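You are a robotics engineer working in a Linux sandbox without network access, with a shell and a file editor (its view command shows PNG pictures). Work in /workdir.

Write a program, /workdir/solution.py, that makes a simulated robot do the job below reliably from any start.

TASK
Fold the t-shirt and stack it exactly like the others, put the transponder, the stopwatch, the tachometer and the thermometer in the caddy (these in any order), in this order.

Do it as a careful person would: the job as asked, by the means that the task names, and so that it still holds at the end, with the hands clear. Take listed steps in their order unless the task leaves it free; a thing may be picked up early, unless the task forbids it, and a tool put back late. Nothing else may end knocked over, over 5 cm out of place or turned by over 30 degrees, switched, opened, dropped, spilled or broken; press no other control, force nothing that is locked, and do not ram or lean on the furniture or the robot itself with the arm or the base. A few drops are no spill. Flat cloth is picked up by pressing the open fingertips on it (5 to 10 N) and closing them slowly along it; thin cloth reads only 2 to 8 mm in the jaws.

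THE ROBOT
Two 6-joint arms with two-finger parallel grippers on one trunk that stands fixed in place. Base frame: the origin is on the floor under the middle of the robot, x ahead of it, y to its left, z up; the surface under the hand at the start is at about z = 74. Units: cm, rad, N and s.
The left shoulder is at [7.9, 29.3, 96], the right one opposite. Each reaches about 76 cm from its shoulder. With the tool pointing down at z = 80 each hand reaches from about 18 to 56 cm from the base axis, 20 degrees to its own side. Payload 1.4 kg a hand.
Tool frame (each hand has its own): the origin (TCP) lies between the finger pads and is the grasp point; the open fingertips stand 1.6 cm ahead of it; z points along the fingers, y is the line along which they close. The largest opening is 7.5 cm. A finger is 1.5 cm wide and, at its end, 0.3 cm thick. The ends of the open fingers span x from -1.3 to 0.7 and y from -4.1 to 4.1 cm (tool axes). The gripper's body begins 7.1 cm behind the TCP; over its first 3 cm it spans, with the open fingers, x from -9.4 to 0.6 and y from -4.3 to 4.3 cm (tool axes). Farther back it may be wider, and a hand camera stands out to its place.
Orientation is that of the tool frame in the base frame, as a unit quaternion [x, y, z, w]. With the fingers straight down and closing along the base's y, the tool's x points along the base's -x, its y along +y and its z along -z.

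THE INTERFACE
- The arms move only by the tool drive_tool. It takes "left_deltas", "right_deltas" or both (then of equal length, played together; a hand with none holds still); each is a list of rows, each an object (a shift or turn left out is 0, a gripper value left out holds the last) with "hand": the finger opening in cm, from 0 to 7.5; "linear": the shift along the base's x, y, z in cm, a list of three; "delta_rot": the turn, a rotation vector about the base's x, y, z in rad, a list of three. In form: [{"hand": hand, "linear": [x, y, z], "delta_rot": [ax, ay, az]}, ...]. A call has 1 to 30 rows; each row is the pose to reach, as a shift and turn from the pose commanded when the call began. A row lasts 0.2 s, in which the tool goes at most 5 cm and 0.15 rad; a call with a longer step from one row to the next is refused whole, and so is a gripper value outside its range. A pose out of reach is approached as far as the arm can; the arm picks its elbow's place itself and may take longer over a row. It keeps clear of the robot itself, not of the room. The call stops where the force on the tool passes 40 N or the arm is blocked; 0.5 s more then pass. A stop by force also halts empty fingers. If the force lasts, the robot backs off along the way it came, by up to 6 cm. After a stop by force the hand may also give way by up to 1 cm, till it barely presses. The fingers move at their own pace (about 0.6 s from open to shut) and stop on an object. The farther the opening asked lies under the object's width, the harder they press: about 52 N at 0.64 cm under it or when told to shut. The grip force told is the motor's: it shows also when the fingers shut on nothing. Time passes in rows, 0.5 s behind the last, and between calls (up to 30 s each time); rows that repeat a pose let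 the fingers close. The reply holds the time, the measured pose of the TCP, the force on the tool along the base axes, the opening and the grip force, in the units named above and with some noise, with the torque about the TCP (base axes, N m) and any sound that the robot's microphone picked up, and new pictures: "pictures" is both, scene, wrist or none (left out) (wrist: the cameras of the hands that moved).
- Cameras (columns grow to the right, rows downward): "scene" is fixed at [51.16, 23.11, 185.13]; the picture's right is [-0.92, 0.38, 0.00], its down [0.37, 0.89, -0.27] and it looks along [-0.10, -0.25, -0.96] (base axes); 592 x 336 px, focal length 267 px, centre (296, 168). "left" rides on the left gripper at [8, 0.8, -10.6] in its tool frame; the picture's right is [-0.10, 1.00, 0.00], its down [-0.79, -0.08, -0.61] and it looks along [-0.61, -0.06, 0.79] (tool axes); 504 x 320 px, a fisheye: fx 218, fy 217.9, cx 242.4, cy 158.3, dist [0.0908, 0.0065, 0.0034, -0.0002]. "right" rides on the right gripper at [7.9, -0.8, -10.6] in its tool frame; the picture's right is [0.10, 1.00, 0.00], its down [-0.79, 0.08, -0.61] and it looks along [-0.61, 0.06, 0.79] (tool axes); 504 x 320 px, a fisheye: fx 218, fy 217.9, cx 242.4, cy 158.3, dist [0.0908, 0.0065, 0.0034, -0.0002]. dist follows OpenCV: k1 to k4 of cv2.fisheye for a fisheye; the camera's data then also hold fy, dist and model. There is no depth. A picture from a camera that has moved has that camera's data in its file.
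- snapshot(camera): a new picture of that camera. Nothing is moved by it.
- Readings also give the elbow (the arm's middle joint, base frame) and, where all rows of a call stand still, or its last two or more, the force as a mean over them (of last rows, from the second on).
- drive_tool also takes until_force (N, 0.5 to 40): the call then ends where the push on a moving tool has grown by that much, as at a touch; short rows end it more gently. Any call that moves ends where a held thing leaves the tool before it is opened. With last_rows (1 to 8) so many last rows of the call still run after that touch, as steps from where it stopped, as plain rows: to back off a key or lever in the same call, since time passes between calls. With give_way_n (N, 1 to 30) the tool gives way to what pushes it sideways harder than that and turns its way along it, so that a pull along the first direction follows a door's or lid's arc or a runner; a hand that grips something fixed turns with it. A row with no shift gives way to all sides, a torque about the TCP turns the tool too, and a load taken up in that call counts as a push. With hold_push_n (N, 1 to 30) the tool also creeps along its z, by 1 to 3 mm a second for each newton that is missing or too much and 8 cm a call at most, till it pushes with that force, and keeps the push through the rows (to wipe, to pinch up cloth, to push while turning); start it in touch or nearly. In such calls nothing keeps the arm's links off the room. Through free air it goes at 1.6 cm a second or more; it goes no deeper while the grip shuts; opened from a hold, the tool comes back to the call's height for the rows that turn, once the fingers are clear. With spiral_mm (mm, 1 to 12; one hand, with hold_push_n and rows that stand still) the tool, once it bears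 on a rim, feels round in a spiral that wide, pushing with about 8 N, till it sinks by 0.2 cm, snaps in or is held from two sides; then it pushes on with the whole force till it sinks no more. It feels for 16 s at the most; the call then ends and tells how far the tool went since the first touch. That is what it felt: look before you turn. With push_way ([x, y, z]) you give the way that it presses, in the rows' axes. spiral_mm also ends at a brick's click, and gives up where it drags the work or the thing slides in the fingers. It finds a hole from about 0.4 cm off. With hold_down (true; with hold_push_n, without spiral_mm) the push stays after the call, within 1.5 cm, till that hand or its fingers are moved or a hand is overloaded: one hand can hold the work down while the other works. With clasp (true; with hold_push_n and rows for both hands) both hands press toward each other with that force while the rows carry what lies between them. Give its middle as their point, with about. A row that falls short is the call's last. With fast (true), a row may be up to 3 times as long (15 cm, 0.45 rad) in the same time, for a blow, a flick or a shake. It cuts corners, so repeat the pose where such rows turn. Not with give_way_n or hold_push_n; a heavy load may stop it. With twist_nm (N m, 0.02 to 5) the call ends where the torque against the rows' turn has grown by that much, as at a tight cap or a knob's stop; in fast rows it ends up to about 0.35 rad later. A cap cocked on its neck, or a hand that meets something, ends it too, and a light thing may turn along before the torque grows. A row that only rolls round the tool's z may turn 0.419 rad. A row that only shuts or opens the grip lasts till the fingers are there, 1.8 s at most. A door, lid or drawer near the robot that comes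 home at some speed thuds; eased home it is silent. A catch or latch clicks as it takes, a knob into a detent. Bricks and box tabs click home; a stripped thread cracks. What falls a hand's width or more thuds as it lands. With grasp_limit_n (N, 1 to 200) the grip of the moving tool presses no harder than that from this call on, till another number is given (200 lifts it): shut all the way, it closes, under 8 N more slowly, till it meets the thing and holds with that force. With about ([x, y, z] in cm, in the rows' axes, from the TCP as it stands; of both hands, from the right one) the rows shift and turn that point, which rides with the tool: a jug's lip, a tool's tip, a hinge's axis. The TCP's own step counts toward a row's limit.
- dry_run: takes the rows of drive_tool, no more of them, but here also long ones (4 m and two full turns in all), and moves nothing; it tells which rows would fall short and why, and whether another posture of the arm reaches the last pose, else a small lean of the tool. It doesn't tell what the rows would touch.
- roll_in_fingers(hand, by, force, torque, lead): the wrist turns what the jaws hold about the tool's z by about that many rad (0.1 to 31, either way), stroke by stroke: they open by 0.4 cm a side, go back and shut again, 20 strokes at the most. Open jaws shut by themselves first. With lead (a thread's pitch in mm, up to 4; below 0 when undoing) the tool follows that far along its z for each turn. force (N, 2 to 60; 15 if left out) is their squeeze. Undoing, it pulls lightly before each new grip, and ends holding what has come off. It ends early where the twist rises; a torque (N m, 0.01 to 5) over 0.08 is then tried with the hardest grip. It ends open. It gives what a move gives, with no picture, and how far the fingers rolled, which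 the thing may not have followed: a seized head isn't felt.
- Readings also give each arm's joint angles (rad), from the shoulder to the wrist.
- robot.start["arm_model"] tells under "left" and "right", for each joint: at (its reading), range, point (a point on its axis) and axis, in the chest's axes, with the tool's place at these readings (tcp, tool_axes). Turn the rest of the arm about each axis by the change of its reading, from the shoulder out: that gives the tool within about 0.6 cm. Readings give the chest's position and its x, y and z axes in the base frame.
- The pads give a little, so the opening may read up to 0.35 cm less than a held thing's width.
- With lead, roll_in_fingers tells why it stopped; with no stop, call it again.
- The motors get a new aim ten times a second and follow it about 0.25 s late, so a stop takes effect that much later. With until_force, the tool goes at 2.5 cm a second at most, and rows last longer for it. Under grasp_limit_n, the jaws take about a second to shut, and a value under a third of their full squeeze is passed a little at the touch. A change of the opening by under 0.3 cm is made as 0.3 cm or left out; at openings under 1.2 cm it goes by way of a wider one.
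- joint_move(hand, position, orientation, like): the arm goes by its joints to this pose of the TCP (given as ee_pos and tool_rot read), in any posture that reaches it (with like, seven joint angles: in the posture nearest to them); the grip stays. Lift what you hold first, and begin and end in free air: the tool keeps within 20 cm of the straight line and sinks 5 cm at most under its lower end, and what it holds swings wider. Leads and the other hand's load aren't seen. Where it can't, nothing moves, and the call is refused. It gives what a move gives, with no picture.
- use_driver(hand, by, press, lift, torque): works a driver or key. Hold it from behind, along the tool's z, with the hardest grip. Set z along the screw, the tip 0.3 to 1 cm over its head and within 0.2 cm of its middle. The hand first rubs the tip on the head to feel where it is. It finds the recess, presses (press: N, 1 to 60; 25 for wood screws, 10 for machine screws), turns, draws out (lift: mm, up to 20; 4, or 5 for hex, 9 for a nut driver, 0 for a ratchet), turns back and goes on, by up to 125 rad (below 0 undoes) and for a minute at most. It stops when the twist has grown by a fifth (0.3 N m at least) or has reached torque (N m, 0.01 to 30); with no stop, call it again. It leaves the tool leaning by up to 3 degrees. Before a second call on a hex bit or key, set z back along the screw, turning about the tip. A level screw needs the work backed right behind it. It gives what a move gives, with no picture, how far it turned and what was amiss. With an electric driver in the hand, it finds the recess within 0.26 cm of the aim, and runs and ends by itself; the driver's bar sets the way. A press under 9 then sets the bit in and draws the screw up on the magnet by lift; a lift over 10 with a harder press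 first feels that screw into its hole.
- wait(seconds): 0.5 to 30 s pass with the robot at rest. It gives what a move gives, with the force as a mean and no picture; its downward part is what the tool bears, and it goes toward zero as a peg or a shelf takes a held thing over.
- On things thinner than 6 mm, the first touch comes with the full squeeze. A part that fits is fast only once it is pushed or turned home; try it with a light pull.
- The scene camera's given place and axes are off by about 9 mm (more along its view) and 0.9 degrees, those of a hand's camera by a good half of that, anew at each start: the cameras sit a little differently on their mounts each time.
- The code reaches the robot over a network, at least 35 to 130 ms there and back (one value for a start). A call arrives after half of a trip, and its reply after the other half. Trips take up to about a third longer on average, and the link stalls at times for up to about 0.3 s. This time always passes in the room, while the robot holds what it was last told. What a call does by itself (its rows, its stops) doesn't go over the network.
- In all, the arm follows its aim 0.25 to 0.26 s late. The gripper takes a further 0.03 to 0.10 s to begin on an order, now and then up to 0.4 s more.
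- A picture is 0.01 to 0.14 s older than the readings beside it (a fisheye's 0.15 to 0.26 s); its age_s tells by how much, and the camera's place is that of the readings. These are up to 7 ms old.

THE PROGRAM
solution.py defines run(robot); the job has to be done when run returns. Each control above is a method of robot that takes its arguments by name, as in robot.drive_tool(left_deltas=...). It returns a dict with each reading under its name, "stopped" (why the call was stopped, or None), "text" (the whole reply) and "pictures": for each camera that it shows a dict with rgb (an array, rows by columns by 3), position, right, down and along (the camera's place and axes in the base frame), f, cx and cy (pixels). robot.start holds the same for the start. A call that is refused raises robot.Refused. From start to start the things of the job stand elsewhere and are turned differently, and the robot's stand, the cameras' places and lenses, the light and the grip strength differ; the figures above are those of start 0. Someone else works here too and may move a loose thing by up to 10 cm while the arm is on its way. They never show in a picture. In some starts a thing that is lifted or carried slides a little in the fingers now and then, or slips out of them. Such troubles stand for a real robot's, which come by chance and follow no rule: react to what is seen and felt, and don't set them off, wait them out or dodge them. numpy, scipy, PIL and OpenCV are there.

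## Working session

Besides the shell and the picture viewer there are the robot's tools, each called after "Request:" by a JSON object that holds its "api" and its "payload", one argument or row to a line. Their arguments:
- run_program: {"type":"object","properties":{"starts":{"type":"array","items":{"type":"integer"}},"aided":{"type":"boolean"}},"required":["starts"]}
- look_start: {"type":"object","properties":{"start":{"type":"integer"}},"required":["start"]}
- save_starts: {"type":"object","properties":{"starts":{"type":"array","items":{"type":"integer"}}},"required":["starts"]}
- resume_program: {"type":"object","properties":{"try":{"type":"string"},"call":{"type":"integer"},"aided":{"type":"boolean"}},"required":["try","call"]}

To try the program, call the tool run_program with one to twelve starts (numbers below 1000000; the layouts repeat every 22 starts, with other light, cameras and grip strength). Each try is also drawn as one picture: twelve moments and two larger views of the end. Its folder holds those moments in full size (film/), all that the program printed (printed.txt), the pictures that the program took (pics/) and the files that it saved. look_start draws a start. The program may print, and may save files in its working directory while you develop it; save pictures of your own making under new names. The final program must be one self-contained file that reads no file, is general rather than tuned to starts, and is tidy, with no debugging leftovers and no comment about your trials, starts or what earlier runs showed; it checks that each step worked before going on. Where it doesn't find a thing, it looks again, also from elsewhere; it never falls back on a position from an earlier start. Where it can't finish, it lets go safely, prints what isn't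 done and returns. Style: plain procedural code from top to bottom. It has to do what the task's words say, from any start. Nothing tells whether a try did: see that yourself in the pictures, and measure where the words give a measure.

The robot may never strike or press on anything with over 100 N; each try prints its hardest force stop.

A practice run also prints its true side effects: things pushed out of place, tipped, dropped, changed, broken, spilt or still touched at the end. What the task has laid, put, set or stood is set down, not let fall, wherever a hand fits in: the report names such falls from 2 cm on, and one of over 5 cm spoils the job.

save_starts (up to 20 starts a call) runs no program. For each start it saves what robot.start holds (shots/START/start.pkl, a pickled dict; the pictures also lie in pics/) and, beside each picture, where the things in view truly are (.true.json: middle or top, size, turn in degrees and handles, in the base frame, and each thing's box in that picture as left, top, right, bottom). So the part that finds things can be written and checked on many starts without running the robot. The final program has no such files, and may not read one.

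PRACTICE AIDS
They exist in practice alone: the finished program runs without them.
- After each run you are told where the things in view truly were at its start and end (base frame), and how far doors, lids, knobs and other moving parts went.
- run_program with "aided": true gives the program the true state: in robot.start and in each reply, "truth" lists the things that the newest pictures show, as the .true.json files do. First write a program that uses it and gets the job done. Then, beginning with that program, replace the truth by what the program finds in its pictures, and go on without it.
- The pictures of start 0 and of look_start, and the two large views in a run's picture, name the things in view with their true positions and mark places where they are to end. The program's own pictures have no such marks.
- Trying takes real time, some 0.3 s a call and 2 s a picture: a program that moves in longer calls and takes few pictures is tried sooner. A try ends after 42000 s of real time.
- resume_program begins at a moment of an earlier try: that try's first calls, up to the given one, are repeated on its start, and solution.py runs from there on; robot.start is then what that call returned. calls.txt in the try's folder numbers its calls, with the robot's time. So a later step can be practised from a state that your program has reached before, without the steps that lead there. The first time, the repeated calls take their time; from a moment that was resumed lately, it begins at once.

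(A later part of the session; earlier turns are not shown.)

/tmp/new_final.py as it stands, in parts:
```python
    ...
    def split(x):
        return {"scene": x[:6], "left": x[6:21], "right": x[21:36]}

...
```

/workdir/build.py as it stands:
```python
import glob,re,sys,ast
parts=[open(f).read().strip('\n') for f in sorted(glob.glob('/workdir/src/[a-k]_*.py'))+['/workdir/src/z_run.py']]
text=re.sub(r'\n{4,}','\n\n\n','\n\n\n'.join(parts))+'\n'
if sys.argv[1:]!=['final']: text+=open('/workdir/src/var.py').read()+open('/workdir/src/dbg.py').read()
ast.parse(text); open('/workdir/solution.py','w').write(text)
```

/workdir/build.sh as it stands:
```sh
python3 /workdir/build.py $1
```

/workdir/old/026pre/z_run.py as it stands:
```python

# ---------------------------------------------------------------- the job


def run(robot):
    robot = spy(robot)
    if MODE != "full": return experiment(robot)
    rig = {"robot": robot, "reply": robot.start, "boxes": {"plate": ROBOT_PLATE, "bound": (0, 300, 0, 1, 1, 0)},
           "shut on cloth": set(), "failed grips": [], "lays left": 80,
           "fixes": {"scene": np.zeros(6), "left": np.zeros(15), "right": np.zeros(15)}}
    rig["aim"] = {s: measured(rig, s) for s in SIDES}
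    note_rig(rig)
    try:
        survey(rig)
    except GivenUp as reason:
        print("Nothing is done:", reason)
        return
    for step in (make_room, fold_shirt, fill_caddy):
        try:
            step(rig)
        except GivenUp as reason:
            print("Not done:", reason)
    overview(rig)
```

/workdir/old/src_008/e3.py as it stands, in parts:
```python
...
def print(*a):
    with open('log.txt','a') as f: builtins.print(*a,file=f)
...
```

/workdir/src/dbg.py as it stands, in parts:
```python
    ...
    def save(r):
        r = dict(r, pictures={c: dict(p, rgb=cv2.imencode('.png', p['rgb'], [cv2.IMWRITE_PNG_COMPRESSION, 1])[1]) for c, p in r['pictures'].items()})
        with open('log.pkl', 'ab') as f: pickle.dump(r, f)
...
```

```bash
cd /workdir && export OMP_NUM_THREADS=1 && sh build.sh final && for s in 104 105 106 107 108 110 111 112 117 119 121 123; do echo "== $s $(cat runs/030_start$s/printed.txt | head -3) | $(grep '^#' runs/030_start$s/log.txt | tail -1 | cut -c1-40)"; done; python - <<'E'
import glob
from PIL import Image
F=sorted(glob.glob('/workdir/runs/030_start108/pics/*.png')); print([f.split('/')[-1] for f in F])
W=Image.new('RGB',(4*420,3*270))
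for i,f in enumerate(F[:12]): W.paste(Image.open(f).convert('RGB').resize((420,270)),(i%4*420,i//4*270))
W.save('/workdir/v/t.png')
E
```

```text
== 104  | #380 t=1006.1 real=5608 overview/withdra
== 105  | #181 t=413.2 real=2795 overview/withdraw
== 106  | #332 t=870.4 real=5409 overview/withdraw
== 107  | #176 t=387.3 real=2440 overview/withdraw
== 108 Nothing is done: the pile or the caddy was not found | #25 t=None real=18 survey 
== 110  | #253 t=601.4 real=4271 overview/withdraw
== 111  | #362 t=928.1 real=5737 overview/withdraw
== 112  | #209 t=502.0 real=3608 overview/withdraw
== 117  | #772 t=2079.0 real=11815 overview/withdr
== 119  | #193 t=433.6 real=2679 overview/withdraw
== 121  | #204 t=489.7 real=3068 overview/withdraw
== 123  | #692 t=2026.7 real=11445 overview/withdr
['000_left.png', '000_right.png', '000_scene.png', '003_scene.png', '007_left.png', '009_right.png', '016_left.png', '018_right.png', '023_left.png', '025_right.png', '031_left.png', '033_right.png']
```

View /workdir/v/t.png

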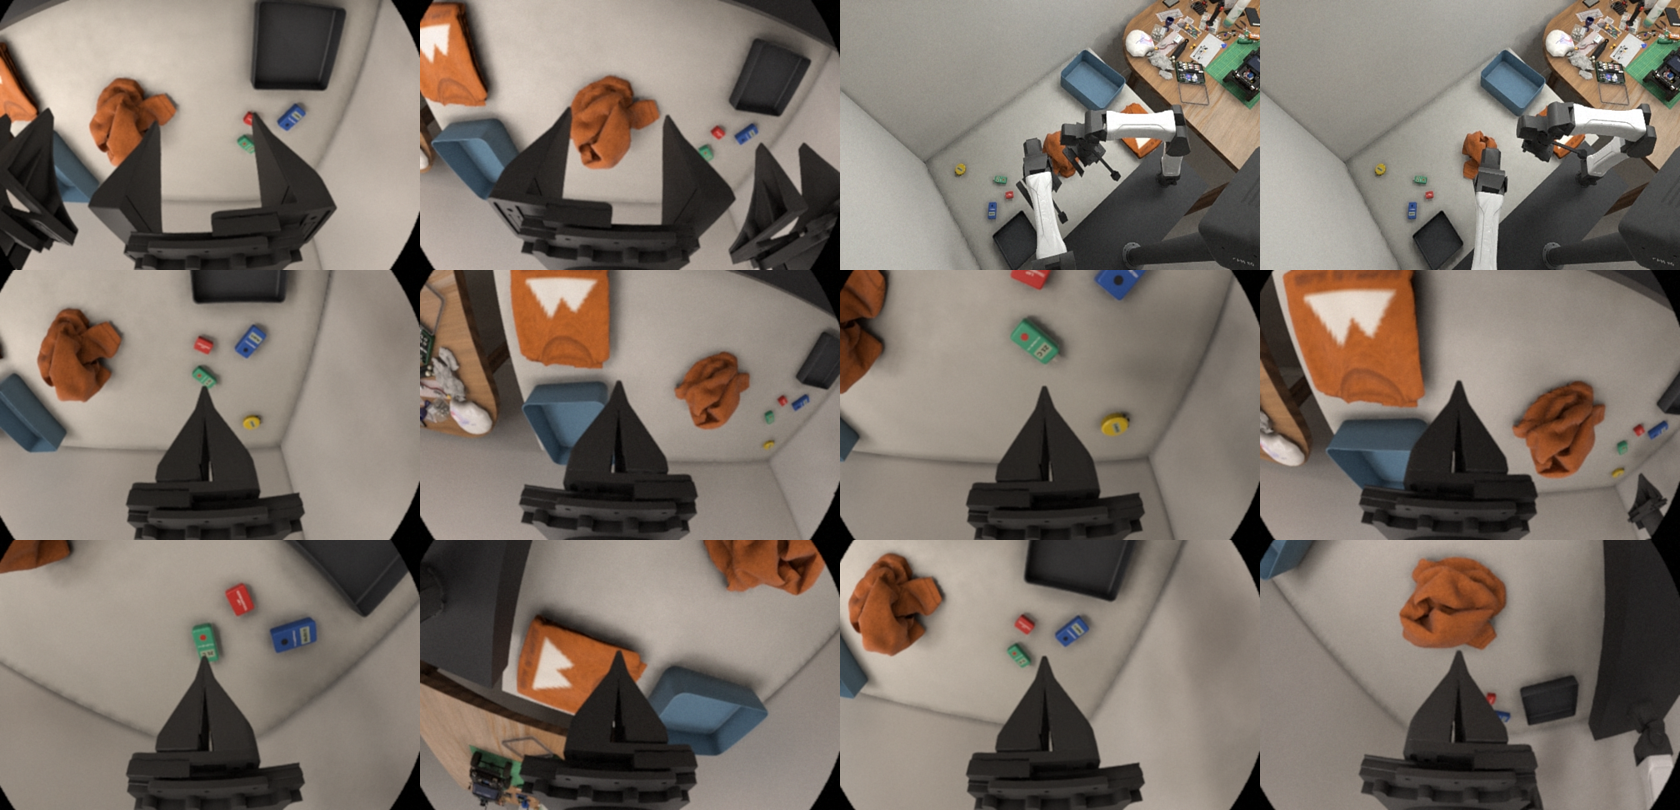

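```bash
cd /workdir && export OMP_NUM_THREADS=1 && for s in 104 105 106 107 110 111 112 117 119 121 123; do echo "== $s: lays $(grep -c '^LOOK' runs/030_start$s/log.txt) noPinch $(grep -c 'NO PINCH' runs/030_start$s/log.txt) noLay $(grep -c 'NO LAY' runs/030_start$s/log.txt) lenNone $(grep -c 'LENGTH None' runs/030_start$s/log.txt) handlook $(grep -c 'take_far_end/trailing_end/settle' runs/030_start$s/log.txt)"; grep -h "^JUTS\|^PRINT\|^CREASE\|^END\|^BULGE \[1, 0\]" runs/030_start$s/log.txt | cut -c1-32 | tr '\n' ' ' | sed 's/END \(True\|False\)[^J]*/END \1\n/g'; grep '!!' runs/030_start$s/log.txt | sed 's/ [LR]\[.*!!/ !!/' | cut -c1-230; done; grep BOX runs/030_start117/log.txt
python fin.py 030 104 105 106 107; python fin.py 030 110 111 112 117; python fin.py 030 119 121 123
```

```text
== 104: lays 24 noPinch 2 noLay 0 lenNone 0 handlook 0
JUTS [-0.1  0.5 -0.1] BULGE [1, 0] [ 1.3 13.2] CREASE 0.16 PRINT [1.3 0.7 4.6] END True
#250 t=649.0 real=4461 fold_sides/pinch !! ['stopped in row 21 (right hand): the arm was blocked (hand on something outside); the commanded pose is now the measured one']
== 105: lays 6 noPinch 0 noLay 0 lenNone 0 handlook 0
JUTS [ 0.8  0.9 -0.2] BULGE [1, 0] [-0.4 11.7] CREASE 0.13 PRINT [-1.  -0.6  5.5] END True
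== 106: lays 20 noPinch 0 noLay 0 lenNone 0 handlook 0
JUTS [-0.2  1.2 -0.2] BULGE [1, 0] [ 0.7 12.7] CREASE 0.21 PRINT [ 1.3 -0.3  1.8] END True
== 107: lays 5 noPinch 0 noLay 0 lenNone 0 handlook 0
JUTS [0.6 0.9 0.1] BULGE [1, 0] [-0.3 11.5] CREASE 0.18 PRINT [-0.6 -1.4  0.4] END True
== 110: lays 10 noPinch 0 noLay 0 lenNone 0 handlook 0
JUTS [ 0.6  1.1 -0.7] BULGE [1, 0] [ 0.7 12.6] CREASE 0.17 PRINT [ 3.4 -0.2 -1.8] END False
JUTS [ 0.2  1.2 -0.3] BULGE [1, 0] [-0.5 11.5] CREASE 0.24 PRINT [-0.  -0.7  2.2] END True
== 111: lays 16 noPinch 0 noLay 0 lenNone 0 handlook 0
JUTS [ 0.5  0.3 -0.5] BULGE [1, 0] [ 3.2 15.1] CREASE 0.17 PRINT [-0.9  1.5  2.8] END False
JUTS [ 1.   0.7 -0.4] BULGE [1, 0] [ 2.  13.9] CREASE 0.16 PRINT [-2.3  2.7  2.9] END False
JUTS [ 0.7  0.6 -0.5] BULGE [1, 0] [ 1.2 13. ] CREASE 0.13 PRINT [-0.3  1.8 -0.2] END True
#207 t=548.8 real=4332 stack_strip/pinch_middle/pinch !! ['stopped in row 6 (left hand): the held thing left the tool; the commanded pose is now the measured one']
== 112: lays 9 noPinch 2 noLay 0 lenNone 0 handlook 0
JUTS [-0.1  1.1 -0.1] BULGE [1, 0] [ 1.5 13.5] CREASE 0.18 PRINT [0.4 0.9 0.6] END True
== 117: lays 48 noPinch 2 noLay 0 lenNone 0 handlook 0
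JUTS [0.9 1.7 0.2] BULGE [1, 0] [ 0.6 12.5] CREASE 0.1 PRINT [0.4 0.2 5.8] END False
JUTS [1.  2.2 1.9] BULGE [1, 0] [-0.4 11.4] CREASE 0.15 PRINT [-1.5 -1.2  7. ] END False
JUTS [0.6 0.8 1.1] BULGE [1, 0] [ 1.4 13.3] CREASE 0.07 PRINT [-0.2 -1.   0.7] END False
JUTS [1.1 0.9 0.5] BULGE [1, 0] [-0.2 11.7] CREASE 0.19 PRINT [-0.6  0.2  8.3] END True
#33 t=41.7 real=52 make_room/take_instrument !! ['stopped in row 4 (left hand): the held thing left the tool; the commanded pose is now the measured one']
#161 t=390.7 real=3087 stack_strip/pinch_middle/pinch !! ['stopped in row 5 (left hand): the held thing left the tool; the commanded pose is now the measured one']
== 119: lays 6 noPinch 0 noLay 0 lenNone 0 handlook 0
JUTS [0.8 0.4 0.2] BULGE [1, 0] [-0.5 11.5] CREASE 0.17 PRINT [-0.6 -0.3  3.6] END True
== 121: lays 7 noPinch 0 noLay 0 lenNone 0 handlook 0
JUTS [ 0.6  0.4 -0.4] BULGE [1, 0] [-0.1 11.8] CREASE 0.18 PRINT [ 0.1 -0.8  2.4] END True
== 123: lays 49 noPinch 1 noLay 0 lenNone 0 handlook 0
JUTS [ 0.7  0.6 -0.1] BULGE [1, 0] [ 1.2 13. ] CREASE 0.26 PRINT [-0.8 -0.8  7.7] END False
JUTS [ 0.7  1.2 -0.3] BULGE [1, 0] [ 0.8 12.7] CREASE 0.17 PRINT [-0.5 -0.9  9.8] END True
#67 t=131.7 real=1242 fold_sides/pinch !! ['the right forearm leant on something, up to 8 N']
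#68 t=139.1 real=1334 fold_sides/lay_anew/glide !! ['the right forearm leant on something, up to 9 N']
BOX pla[4. 0. 0.] bou[50.  79.3  0. ] tra[42.5 33.3  0.9] sto[51.9 48.   0.9] tac[49.5 37.6  0.2] the[55.3 29.5  1.4] cad[29.1 42.3 -0. ] bas[ 63.  -30.4   0.2] pil[ 29.2 -33.    0. ] middle 5.8
110 pile hidden
112 pile hidden
117 pile hidden
119 pile hidden
```

View /workdir/v/fin_030_104.png

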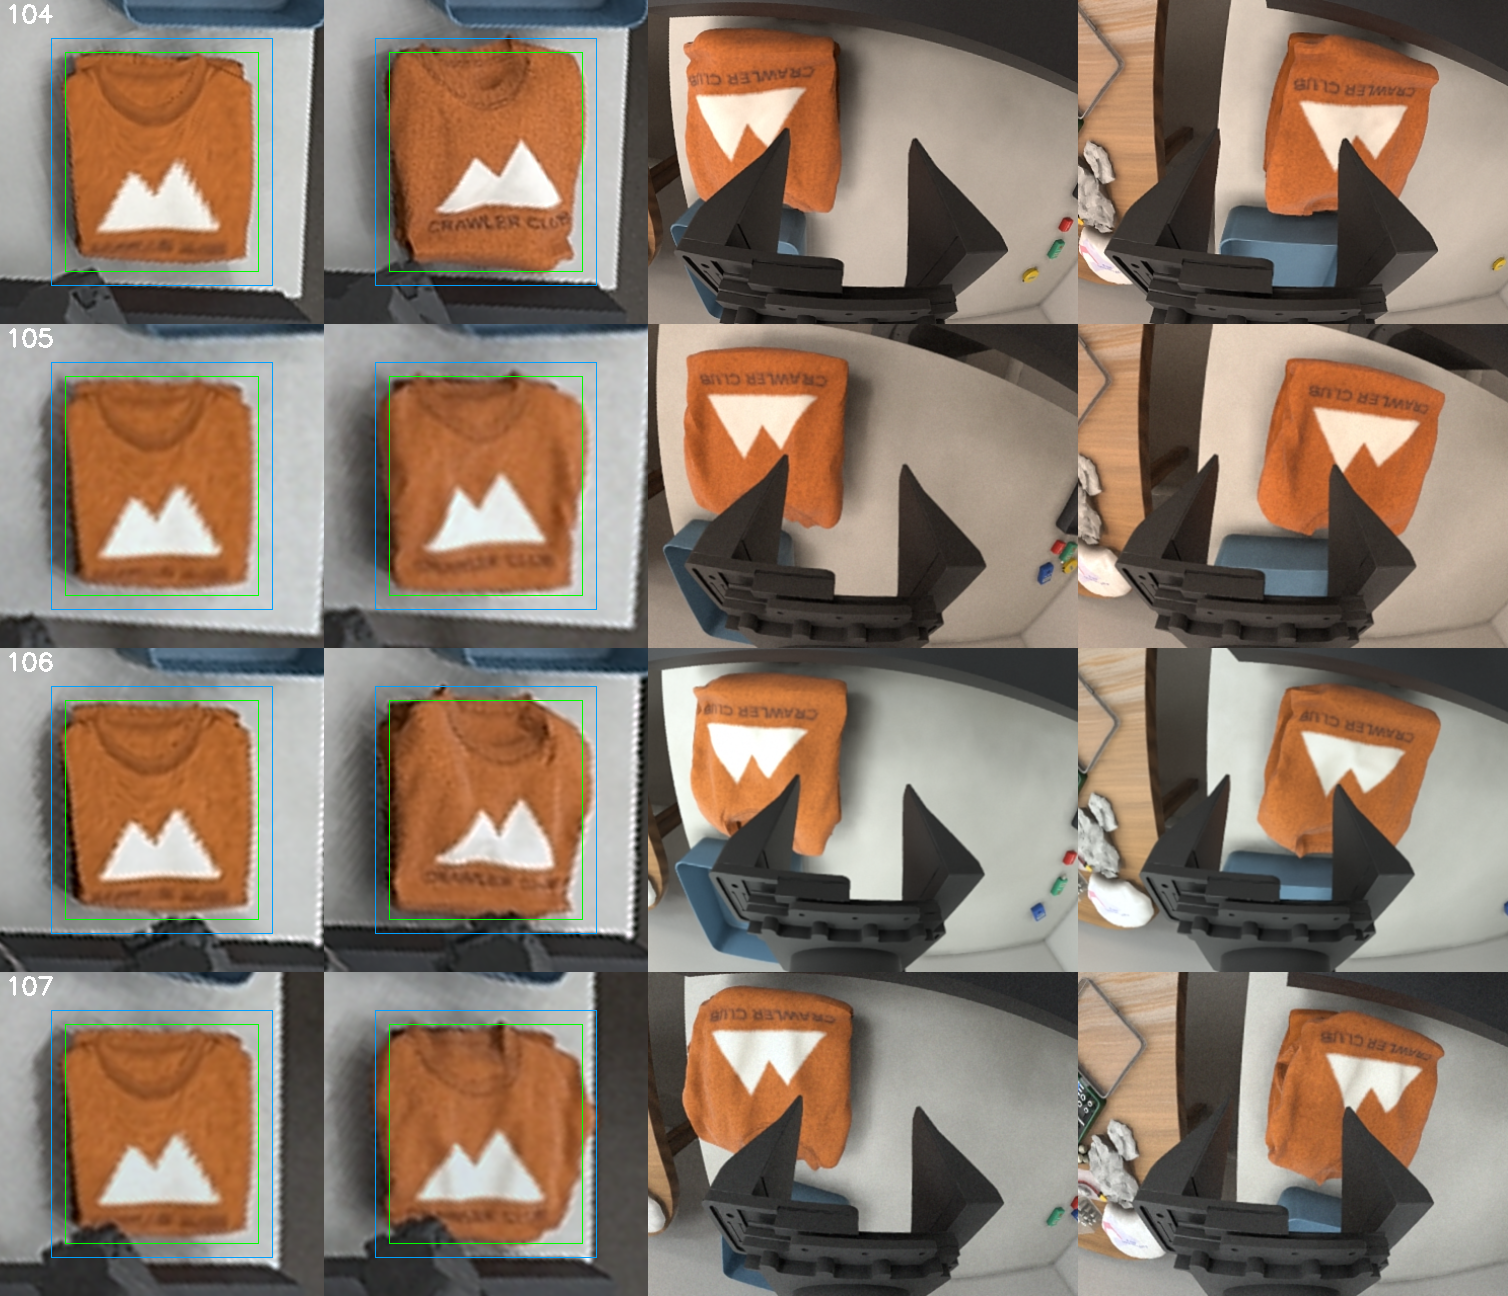

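View /workdir/v/fin_030_110.png

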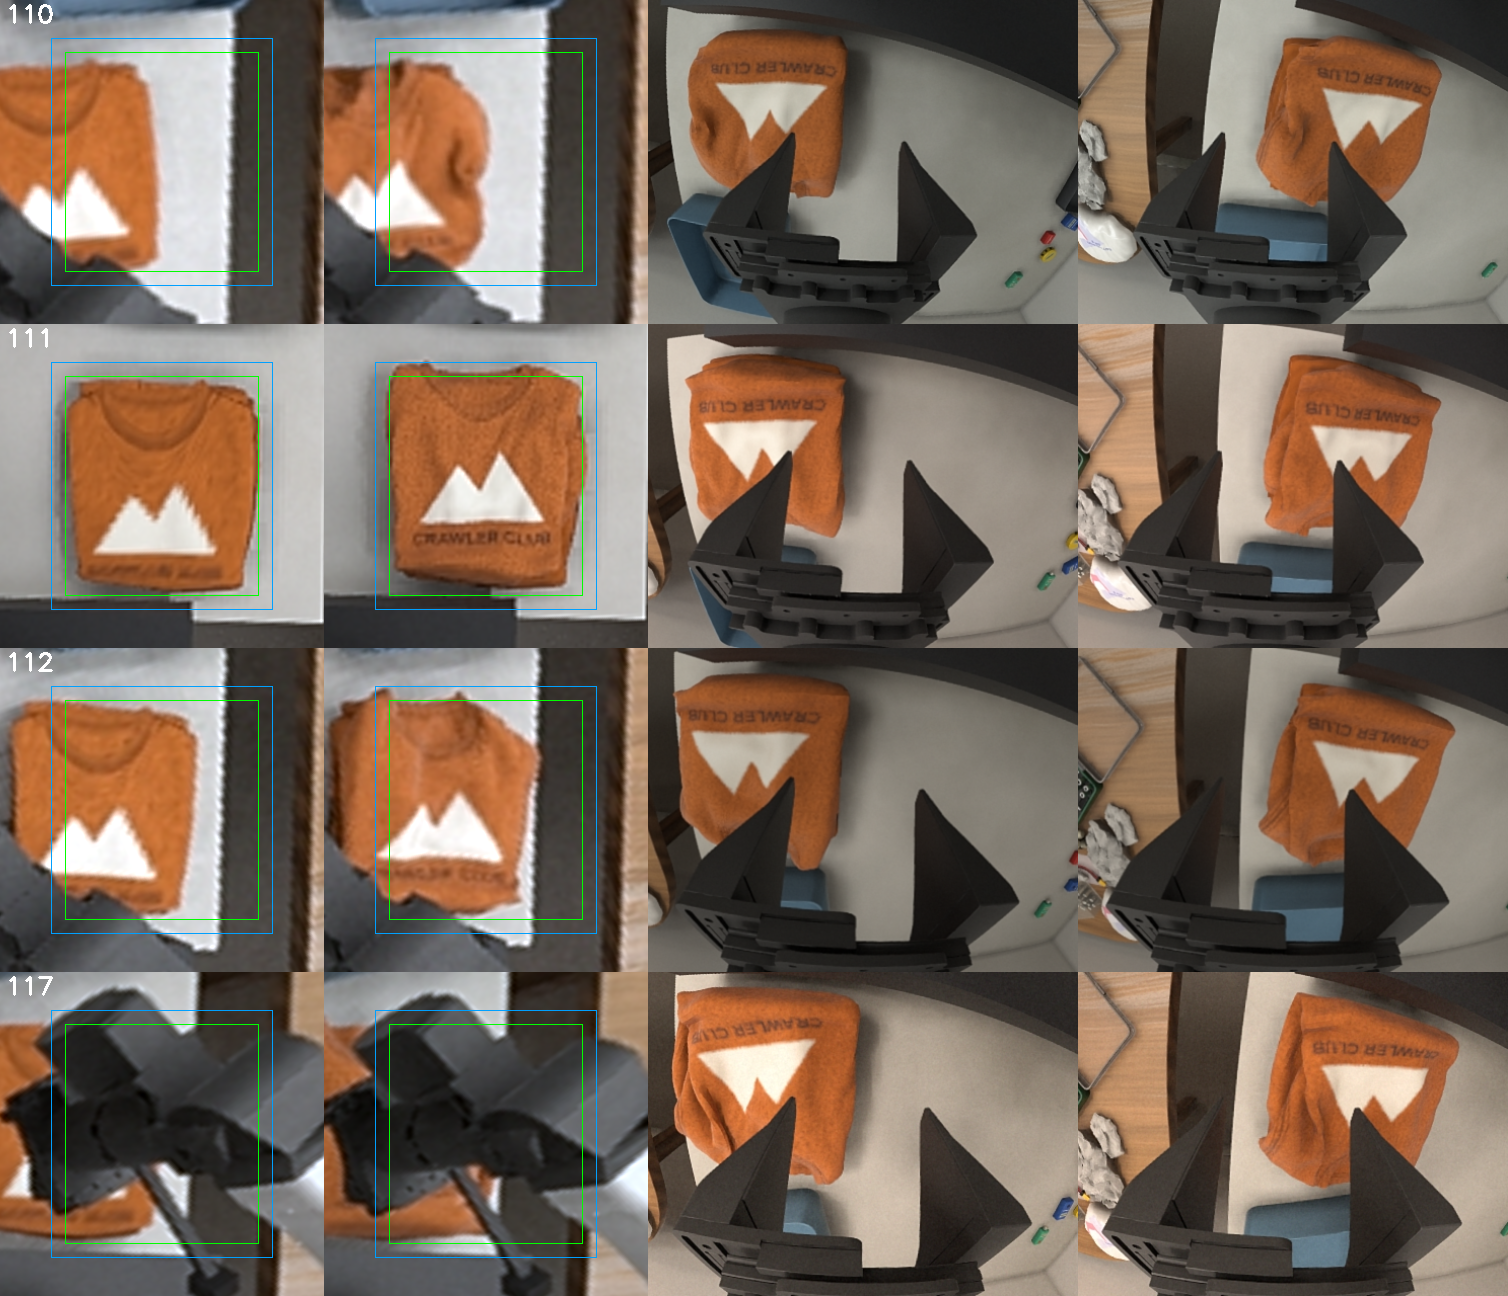

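View /workdir/v/fin_030_119.png

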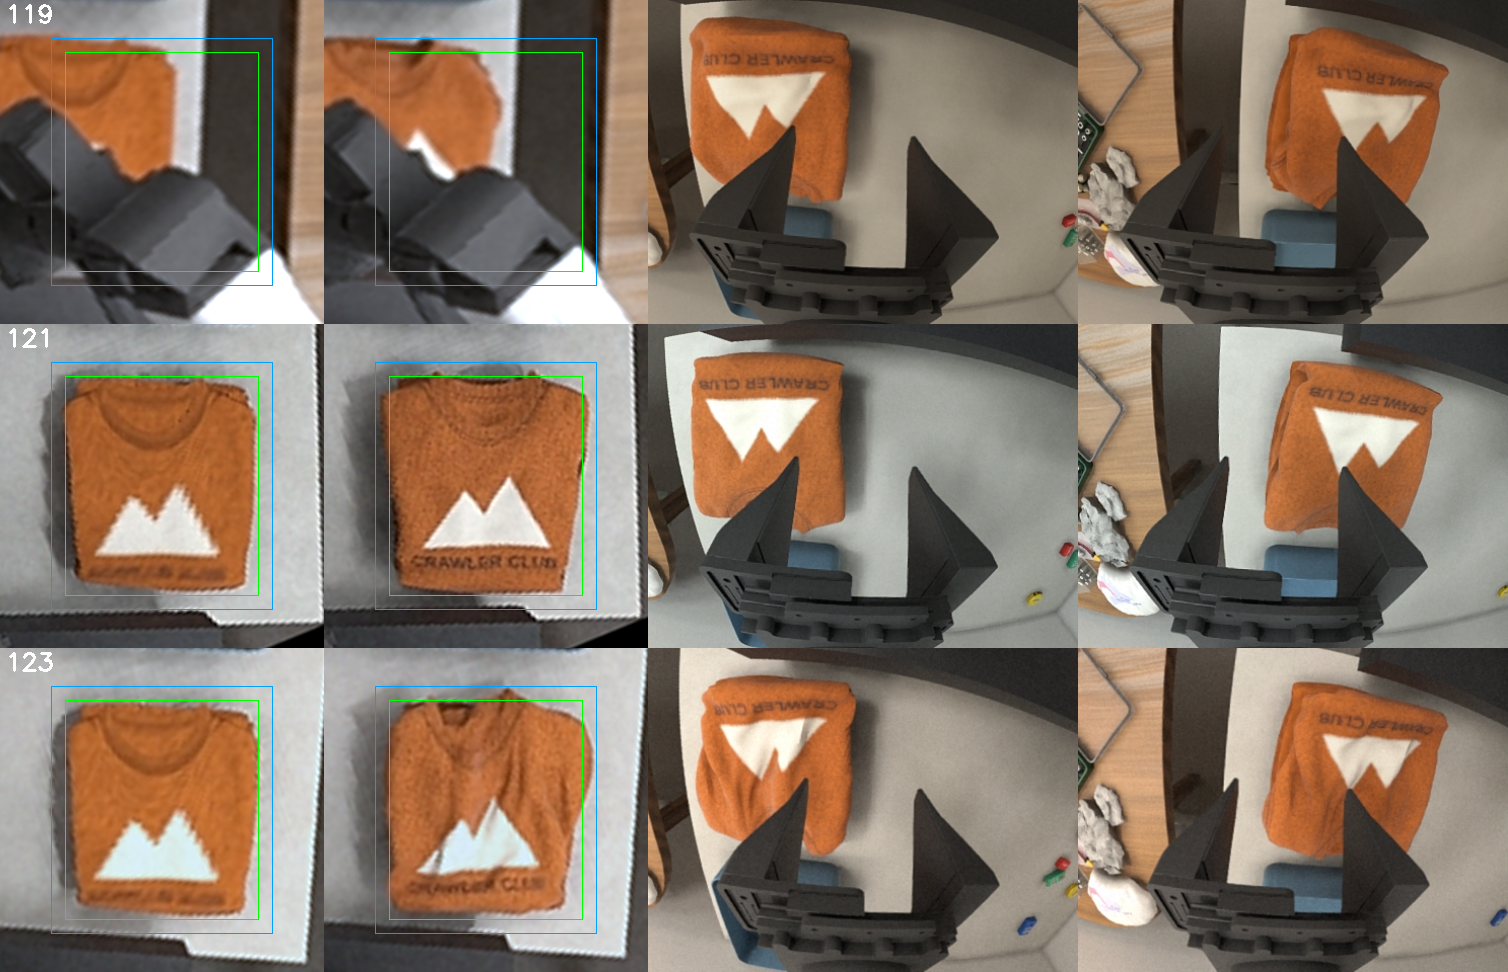

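```bash
cd /workdir; ls src; wc -l src/*.py; cat build.sh; cat src/var.py; cat src/f_room.py
```

```text
a_arm.py
b_move.py
c_cam.py
d_cal.py
dbg.py
e_shape.py
f_room.py
g_pinch.py
h_spread.py
i_fold.py
k_items.py
var.py
z_run.py
  166 src/a_arm.py
  251 src/b_move.py
  105 src/c_cam.py
  116 src/d_cal.py
   75 src/dbg.py
  127 src/e_shape.py
  147 src/f_room.py
  123 src/g_pinch.py
  286 src/h_spread.py
  215 src/i_fold.py
  246 src/k_items.py
   11 src/var.py
   19 src/z_run.py
 1887 total
python3 /workdir/build.py $1
MODE='full'; REAL_LIMIT=16300
def variant(i): pass
def experiment(robot):
    import base64
    rig=pickle.loads(base64.b64decode(RIG)); rig.update(robot=robot); rig['lays left']=80; DBG['rig']=rig; rig['reply']=robot.wait(seconds=0.5)
    if MODE=='nudge': return lies_neatly(rig)
    if MODE=='items': return fill_caddy(rig)
    if MODE=='stack':
        mask,white=look_at_shirt(rig,1.2); strip=mask,*read_strip(rig,mask,white)[:2]
    else: strip=fold_sides(rig)
    if MODE!='fold' and stack_strip(rig,*strip): lies_neatly(rig)


# ---------------------------------------------------------------- surveying the table

PILE_HALF, PILE_TOP, PILE_SKEW = np.array([11.4, 10.3]), TABLE + 4.1, 0.035
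CADDY_HALF, CADDY_TOP = np.array([8.0, 8.0]), TABLE + 3.5
BASKET_TOP = TABLE + 8.5
ROBOT_PLATE = (4.0, 0.0, 0.0, 13.5, 43.0, 89.0)
CORNERS = np.array([[1, -1], [1, 1], [-1, 1], [-1, -1]])


class GivenUp(Exception):
    """A part of the job cannot be done."""


def at_height(point, z):
    return np.array([point[0], point[1], z], float)


def footprint(picture, name, top):
    """The cells on which something of this colour and height stands."""
    views = [plan_view(picture, z) for z in (TABLE + 0.6, top - 0.4)]
    if name == "dark":
        masks = [(rgb.max(2) < 72) & (rgb.max(2) > 0) & (np.ptp(rgb, axis=2) < 30) for rgb in views]
    else:
        masks = [colour_mask(rgb, name) for rgb in views]
    return np.logical_and(*(ndimage.binary_fill_holes(morph(mask, cv2.MORPH_CLOSE, 2)) for mask in masks))


def fit_rectangle(mask, half, centre):
    """The frame of a rectangle near centre whose sides lie on the mask's edge, and the share of them that do."""
    model, edge = rim(CORNERS * half), rim(outline_of(mask))
    frame, weight = max((refined(model, edge, [*centre[:2], angle], (4, 3, 2, 1.5, 1, 1)) for angle in (0, 0.5, -0.5)),
                        key=lambda fit: fit[1].sum() - abs(fit[0][2]))
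    return frame, weight.mean()


def find_pile(picture, near):
    for patch in patches(morph(footprint(picture, "cloth", PILE_TOP), cv2.MORPH_OPEN, 6), 250 / CELL ** 2):
        if value_at(patch, near):
            frame, share = fit_rectangle(patch, PILE_HALF, near)
            if share > 0.45:
                return (*frame[:2], frame[2] + PILE_SKEW, *PILE_HALF, PILE_TOP)
    return None


def find_caddy(picture):
    dark = footprint(picture, "dark", CADDY_TOP) & (PLAN[..., 0] > 18)
    fits = [fit_rectangle(morph(patch, cv2.MORPH_DILATE, 8) & dark, CADDY_HALF, PLAN[patch].mean(0))
            for patch in patches(morph(dark, cv2.MORPH_OPEN, 18), 120 / CELL ** 2)]
    frame, share = max(fits, key=lambda fit: fit[1], default=(None, 0))
    return (*frame, *CADDY_HALF, CADDY_TOP) if share > 0.55 else None


def box_round(points, top):
    centre, size, degrees = cv2.minAreaRect(np.asarray(points, np.float32))
    return (*centre, np.radians(degrees), size[0] / 2, size[1] / 2, top)


def overview(rig):
    """Draws both hands in before the chest, where they hide neither the pile nor the caddy."""
    withdraw(rig, {s: pose_at(s, [21, 14 * SIGN[s], 103], -0.5 * SIGN[s]) for s in SIDES}, {s: 0 for s in SIDES})


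def find_marks(pictures, fixes):
    """Outlines of the instruments and the pile's print, each from the first picture that shows it whole."""
    marks = {}
    for picture, name in itertools.product(pictures, MARK_HEIGHT):
        if name not in marks:
            outline = find_mark(corrected(picture, fixes[picture.get("side", "scene")]), name)
            if outline is not None:
                marks[name] = outline
    return marks


def survey(rig):
    """Calibrates the cameras against each other and finds the pile, the caddy and all that is in the way."""
    overview(rig)
    pictures = [raw_picture(rig, "scene"), rig["robot"].start["pictures"]["scene"]]
    places = {name: mark_place(name, outline) for name, outline in find_marks(pictures, rig["fixes"]).items()}
    instruments = [place for name, place in places.items() if name != "print"]
    targets = {"left": np.mean(instruments, 0) if instruments else ARM_BASE["left"] + [45, 0, 0],
               "right": places.get("print", ARM_BASE["right"] + [20, 0, 0])}
    views = {"left": ((-16, -4, 26, 0), (-1, -4, 13, 0), (-6, -8, 14, 0.6), (-18, -2, 24, 0.25)),
             "right": ((1, 0, 29, 0), (1, 3, 16, 0), (4, 5, 20, -1.2), (13, 22, 25, 1.1))}
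    for i in range(4):
        drive(rig, *free_way(rig, {s: pose_at(s, at_height(targets[s], TABLE) + views[s][i][:3], views[s][i][3])
                                   for s in SIDES}))
        pictures += [raw_picture(rig, s) for s in SIDES]
    places = {name: mark_place(name, outline) for name, outline in find_marks(pictures, rig["fixes"]).items()}
    if "print" not in places:
        raise GivenUp("the pile of folded shirts was not found")
    rig["fixes"] = calibrate(pictures, places)
    for name, outline in find_marks(pictures, rig["fixes"]).items():
        if name != "print":
            rig["boxes"][name] = box_round(outline, TABLE + 2)
    for picture in (corrected(p, rig["fixes"][p.get("side", "scene")]) for p in pictures):
        if "pile" not in rig["boxes"] and (box := find_pile(picture, places["print"] + [5.3, 0, 0])):
            rig["boxes"]["pile"] = box
        if "caddy" not in rig["boxes"] and (box := find_caddy(picture)):
            rig["boxes"]["caddy"] = box
        if "basket" not in rig["boxes"]:
            for patch in patches(morph(footprint(picture, "basket", BASKET_TOP), cv2.MORPH_OPEN, 6), 2500)[:1]:
                rig["boxes"]["basket"] = box_round(PLAN[morph(patch, cv2.MORPH_DILATE, 7)], BASKET_TOP + 2)
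    if not {"pile", "caddy"} <= set(rig["boxes"]):
        raise GivenUp("the pile or the caddy was not found")
    outermost = max(placed(np.array(box), CORNERS * box[3:5])[:, 1].max()
                    for name, box in rig["boxes"].items() if name not in ("plate", "bound"))
    rig["boxes"]["bound"] = (50, max(outermost, rig["boxes"]["caddy"][1] + 17) + 20, 0, 60, 20, 200)
    rig["middle"] = (rig["boxes"]["pile"][1] + PILE_HALF[1] + rig["boxes"]["caddy"][1] - CADDY_HALF[1]) / 2


def parked(rig, side):
    beside = rig["boxes"]["caddy"][1] + 4 if side == "left" else rig["boxes"]["pile"][1] - 2
    return pose_at(side, [22, beside, 101], 0)


def shirt_mask(rig, picture, height=0.5, within=True, least=60):
    """The cells that the loose shirt covers within a part of the plan, and those of them that show its white print."""
    rgb, pile = plan_view(picture, TABLE + height), np.array(rig["boxes"]["pile"])
    cloth = colour_mask(rgb, "cloth") & (PLAN[..., 1] > pile[1]) & within
    for z in (TABLE, PILE_TOP):
        corners = [at_height(corner, z) for corner in placed(pile, CORNERS * (PILE_HALF + 1))]
        cloth &= ~covered(on_level(picture, project(picture, corners), TABLE + height))
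    found = patches(morph(cloth, cv2.MORPH_OPEN, 2), least / CELL ** 2)
    if not found:
        return None, None
    light, closed = rgb.min(2), morph(found[0], cv2.MORPH_CLOSE, 20)
    bare = (~morph(closed, cv2.MORPH_DILATE, 6) & (light > 110)).astype(np.float32)
    brighter = light * cv2.blur(bare, (45, 45)) > 1.07 * cv2.blur(light * bare, (45, 45))
    shirt = found[0] | morph(closed & brighter, cv2.MORPH_OPEN, 1)
    sealed = morph(shirt, cv2.MORPH_CLOSE, 4)
    holes = ndimage.binary_fill_holes(sealed) & ~morph(found[0], cv2.MORPH_CLOSE, 4)
    near_print = morph(morph(holes, cv2.MORPH_OPEN, 2), cv2.MORPH_DILATE, 12)
    mask = ndimage.binary_fill_holes(found[0] | (sealed | holes) & near_print)
    return mask, mask & ~cloth & (light > 100)


def look_at_shirt(rig, height=0.5):
    """Parks the hands and looks at the loose shirt from above, or else with the hands' cameras."""
    withdraw(rig, {s: parked(rig, s) for s in SIDES})
    for camera in ("scene",) + SIDES:
        mask, white = shirt_mask(rig, take_picture(rig, camera), height)
        if mask is not None:
            return mask, white
    raise GivenUp("the shirt was not found")
```

```bash
cd /workdir; cat src/z_run.py; ls -d tries/* runs/* 2>/dev/null | tail -20; ls
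```

```text
# ---------------------------------------------------------------- the job


def run(robot):
    rig = {"robot": robot, "reply": robot.start, "boxes": {"plate": ROBOT_PLATE, "bound": (0, 300, 0, 1, 1, 0)},
           "shut on cloth": set(), "failed grips": [], "lays left": LAYS,
           "fixes": {"scene": np.zeros(6), "left": np.zeros(15), "right": np.zeros(15)}}
    rig["aim"] = {s: measured(rig, s) for s in SIDES}
    try:
        survey(rig)
    except GivenUp as reason:
        print("Nothing is done:", reason)
        return
    for step in (make_room, fold_shirt, fill_caddy):
        try:
            step(rig)
        except GivenUp as reason:
            print("Not done:", reason)
    overview(rig)
runs/028_start92
runs/028_start93
runs/028_start94
runs/028_start95
runs/028_start96
runs/028_start97
runs/028_start98
runs/028_start99
runs/030_start104
runs/030_start105
runs/030_start106
runs/030_start107
runs/030_start108
runs/030_start110
runs/030_start111
runs/030_start112
runs/030_start117
runs/030_start119
runs/030_start121
runs/030_start123
a1.py
a2.py
a3.py
a4.py
a5.py
b1.py
b2.py
b3.py
b4.py
b5.py
b6.py
build.py
build.sh
cal1.py
cal2.py
cal3.py
cal4.py
cal5.py
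cal6.py
ds.py
ds2.py
e1.py
e2.py
ed1.py
ed2.py
ed3.py
ed4.py
ed5.py
ed6.py
ed7.py
ed8.py
ev.py
exp_dry.py
fake.py
fin.py
fin2.py
fin3.py
fin4.py
fin5.py
fin6.py
fin7.py
fin8.py
fitballs.py
fitballs2.py
g2.py
gapchk.py
lay.py
lg.sh
mont.py
mt.py
n1.py
n10.py
n11.py
n12.py
n13.py
n14.py
n15.py
n16.py
n17.py
n2.py
n3.py
n4.py
n5.py
n6.py
n7.py
n8.py
n9.py
old
ortho.py
pics
pinchstat.py
q1.py
q10.py
q11.py
q12.py
q13.py
q14.py
q15.py
q16.py
q17.py
q18.py
q19.py
q2.py
q20.py
q3.py
q4.py
q5.py
q6.py
q7.py
q8.py
q9.py
r1.py
rd.py
replay.py
res.py
rod.py
runs
seq.py
sheet.py
shots
si.py
solution.py
src
st.py
start0
sub.py
summ.py
sv.py
sv2.py
t10.py
t4.py
t5.py
t6.py
t7.py
t8.py
t9.py
tpl.py
v
view1.py
view2.py
view3.py
view4.py
view5.py
view6.py
view7.py
view8.py
view9.py
x1.py
x2.py
x3.py
y1.py
y2.py
y3.py
y4.py
y5.py
y6.py
y7.py
y8.py
y9.py
z1.py
z10.py
z11.py
z12.py
z13.py
z2.py
z3.py
z4.py
z5.py
z6.py
z7.py
z8.py
z9.py
```

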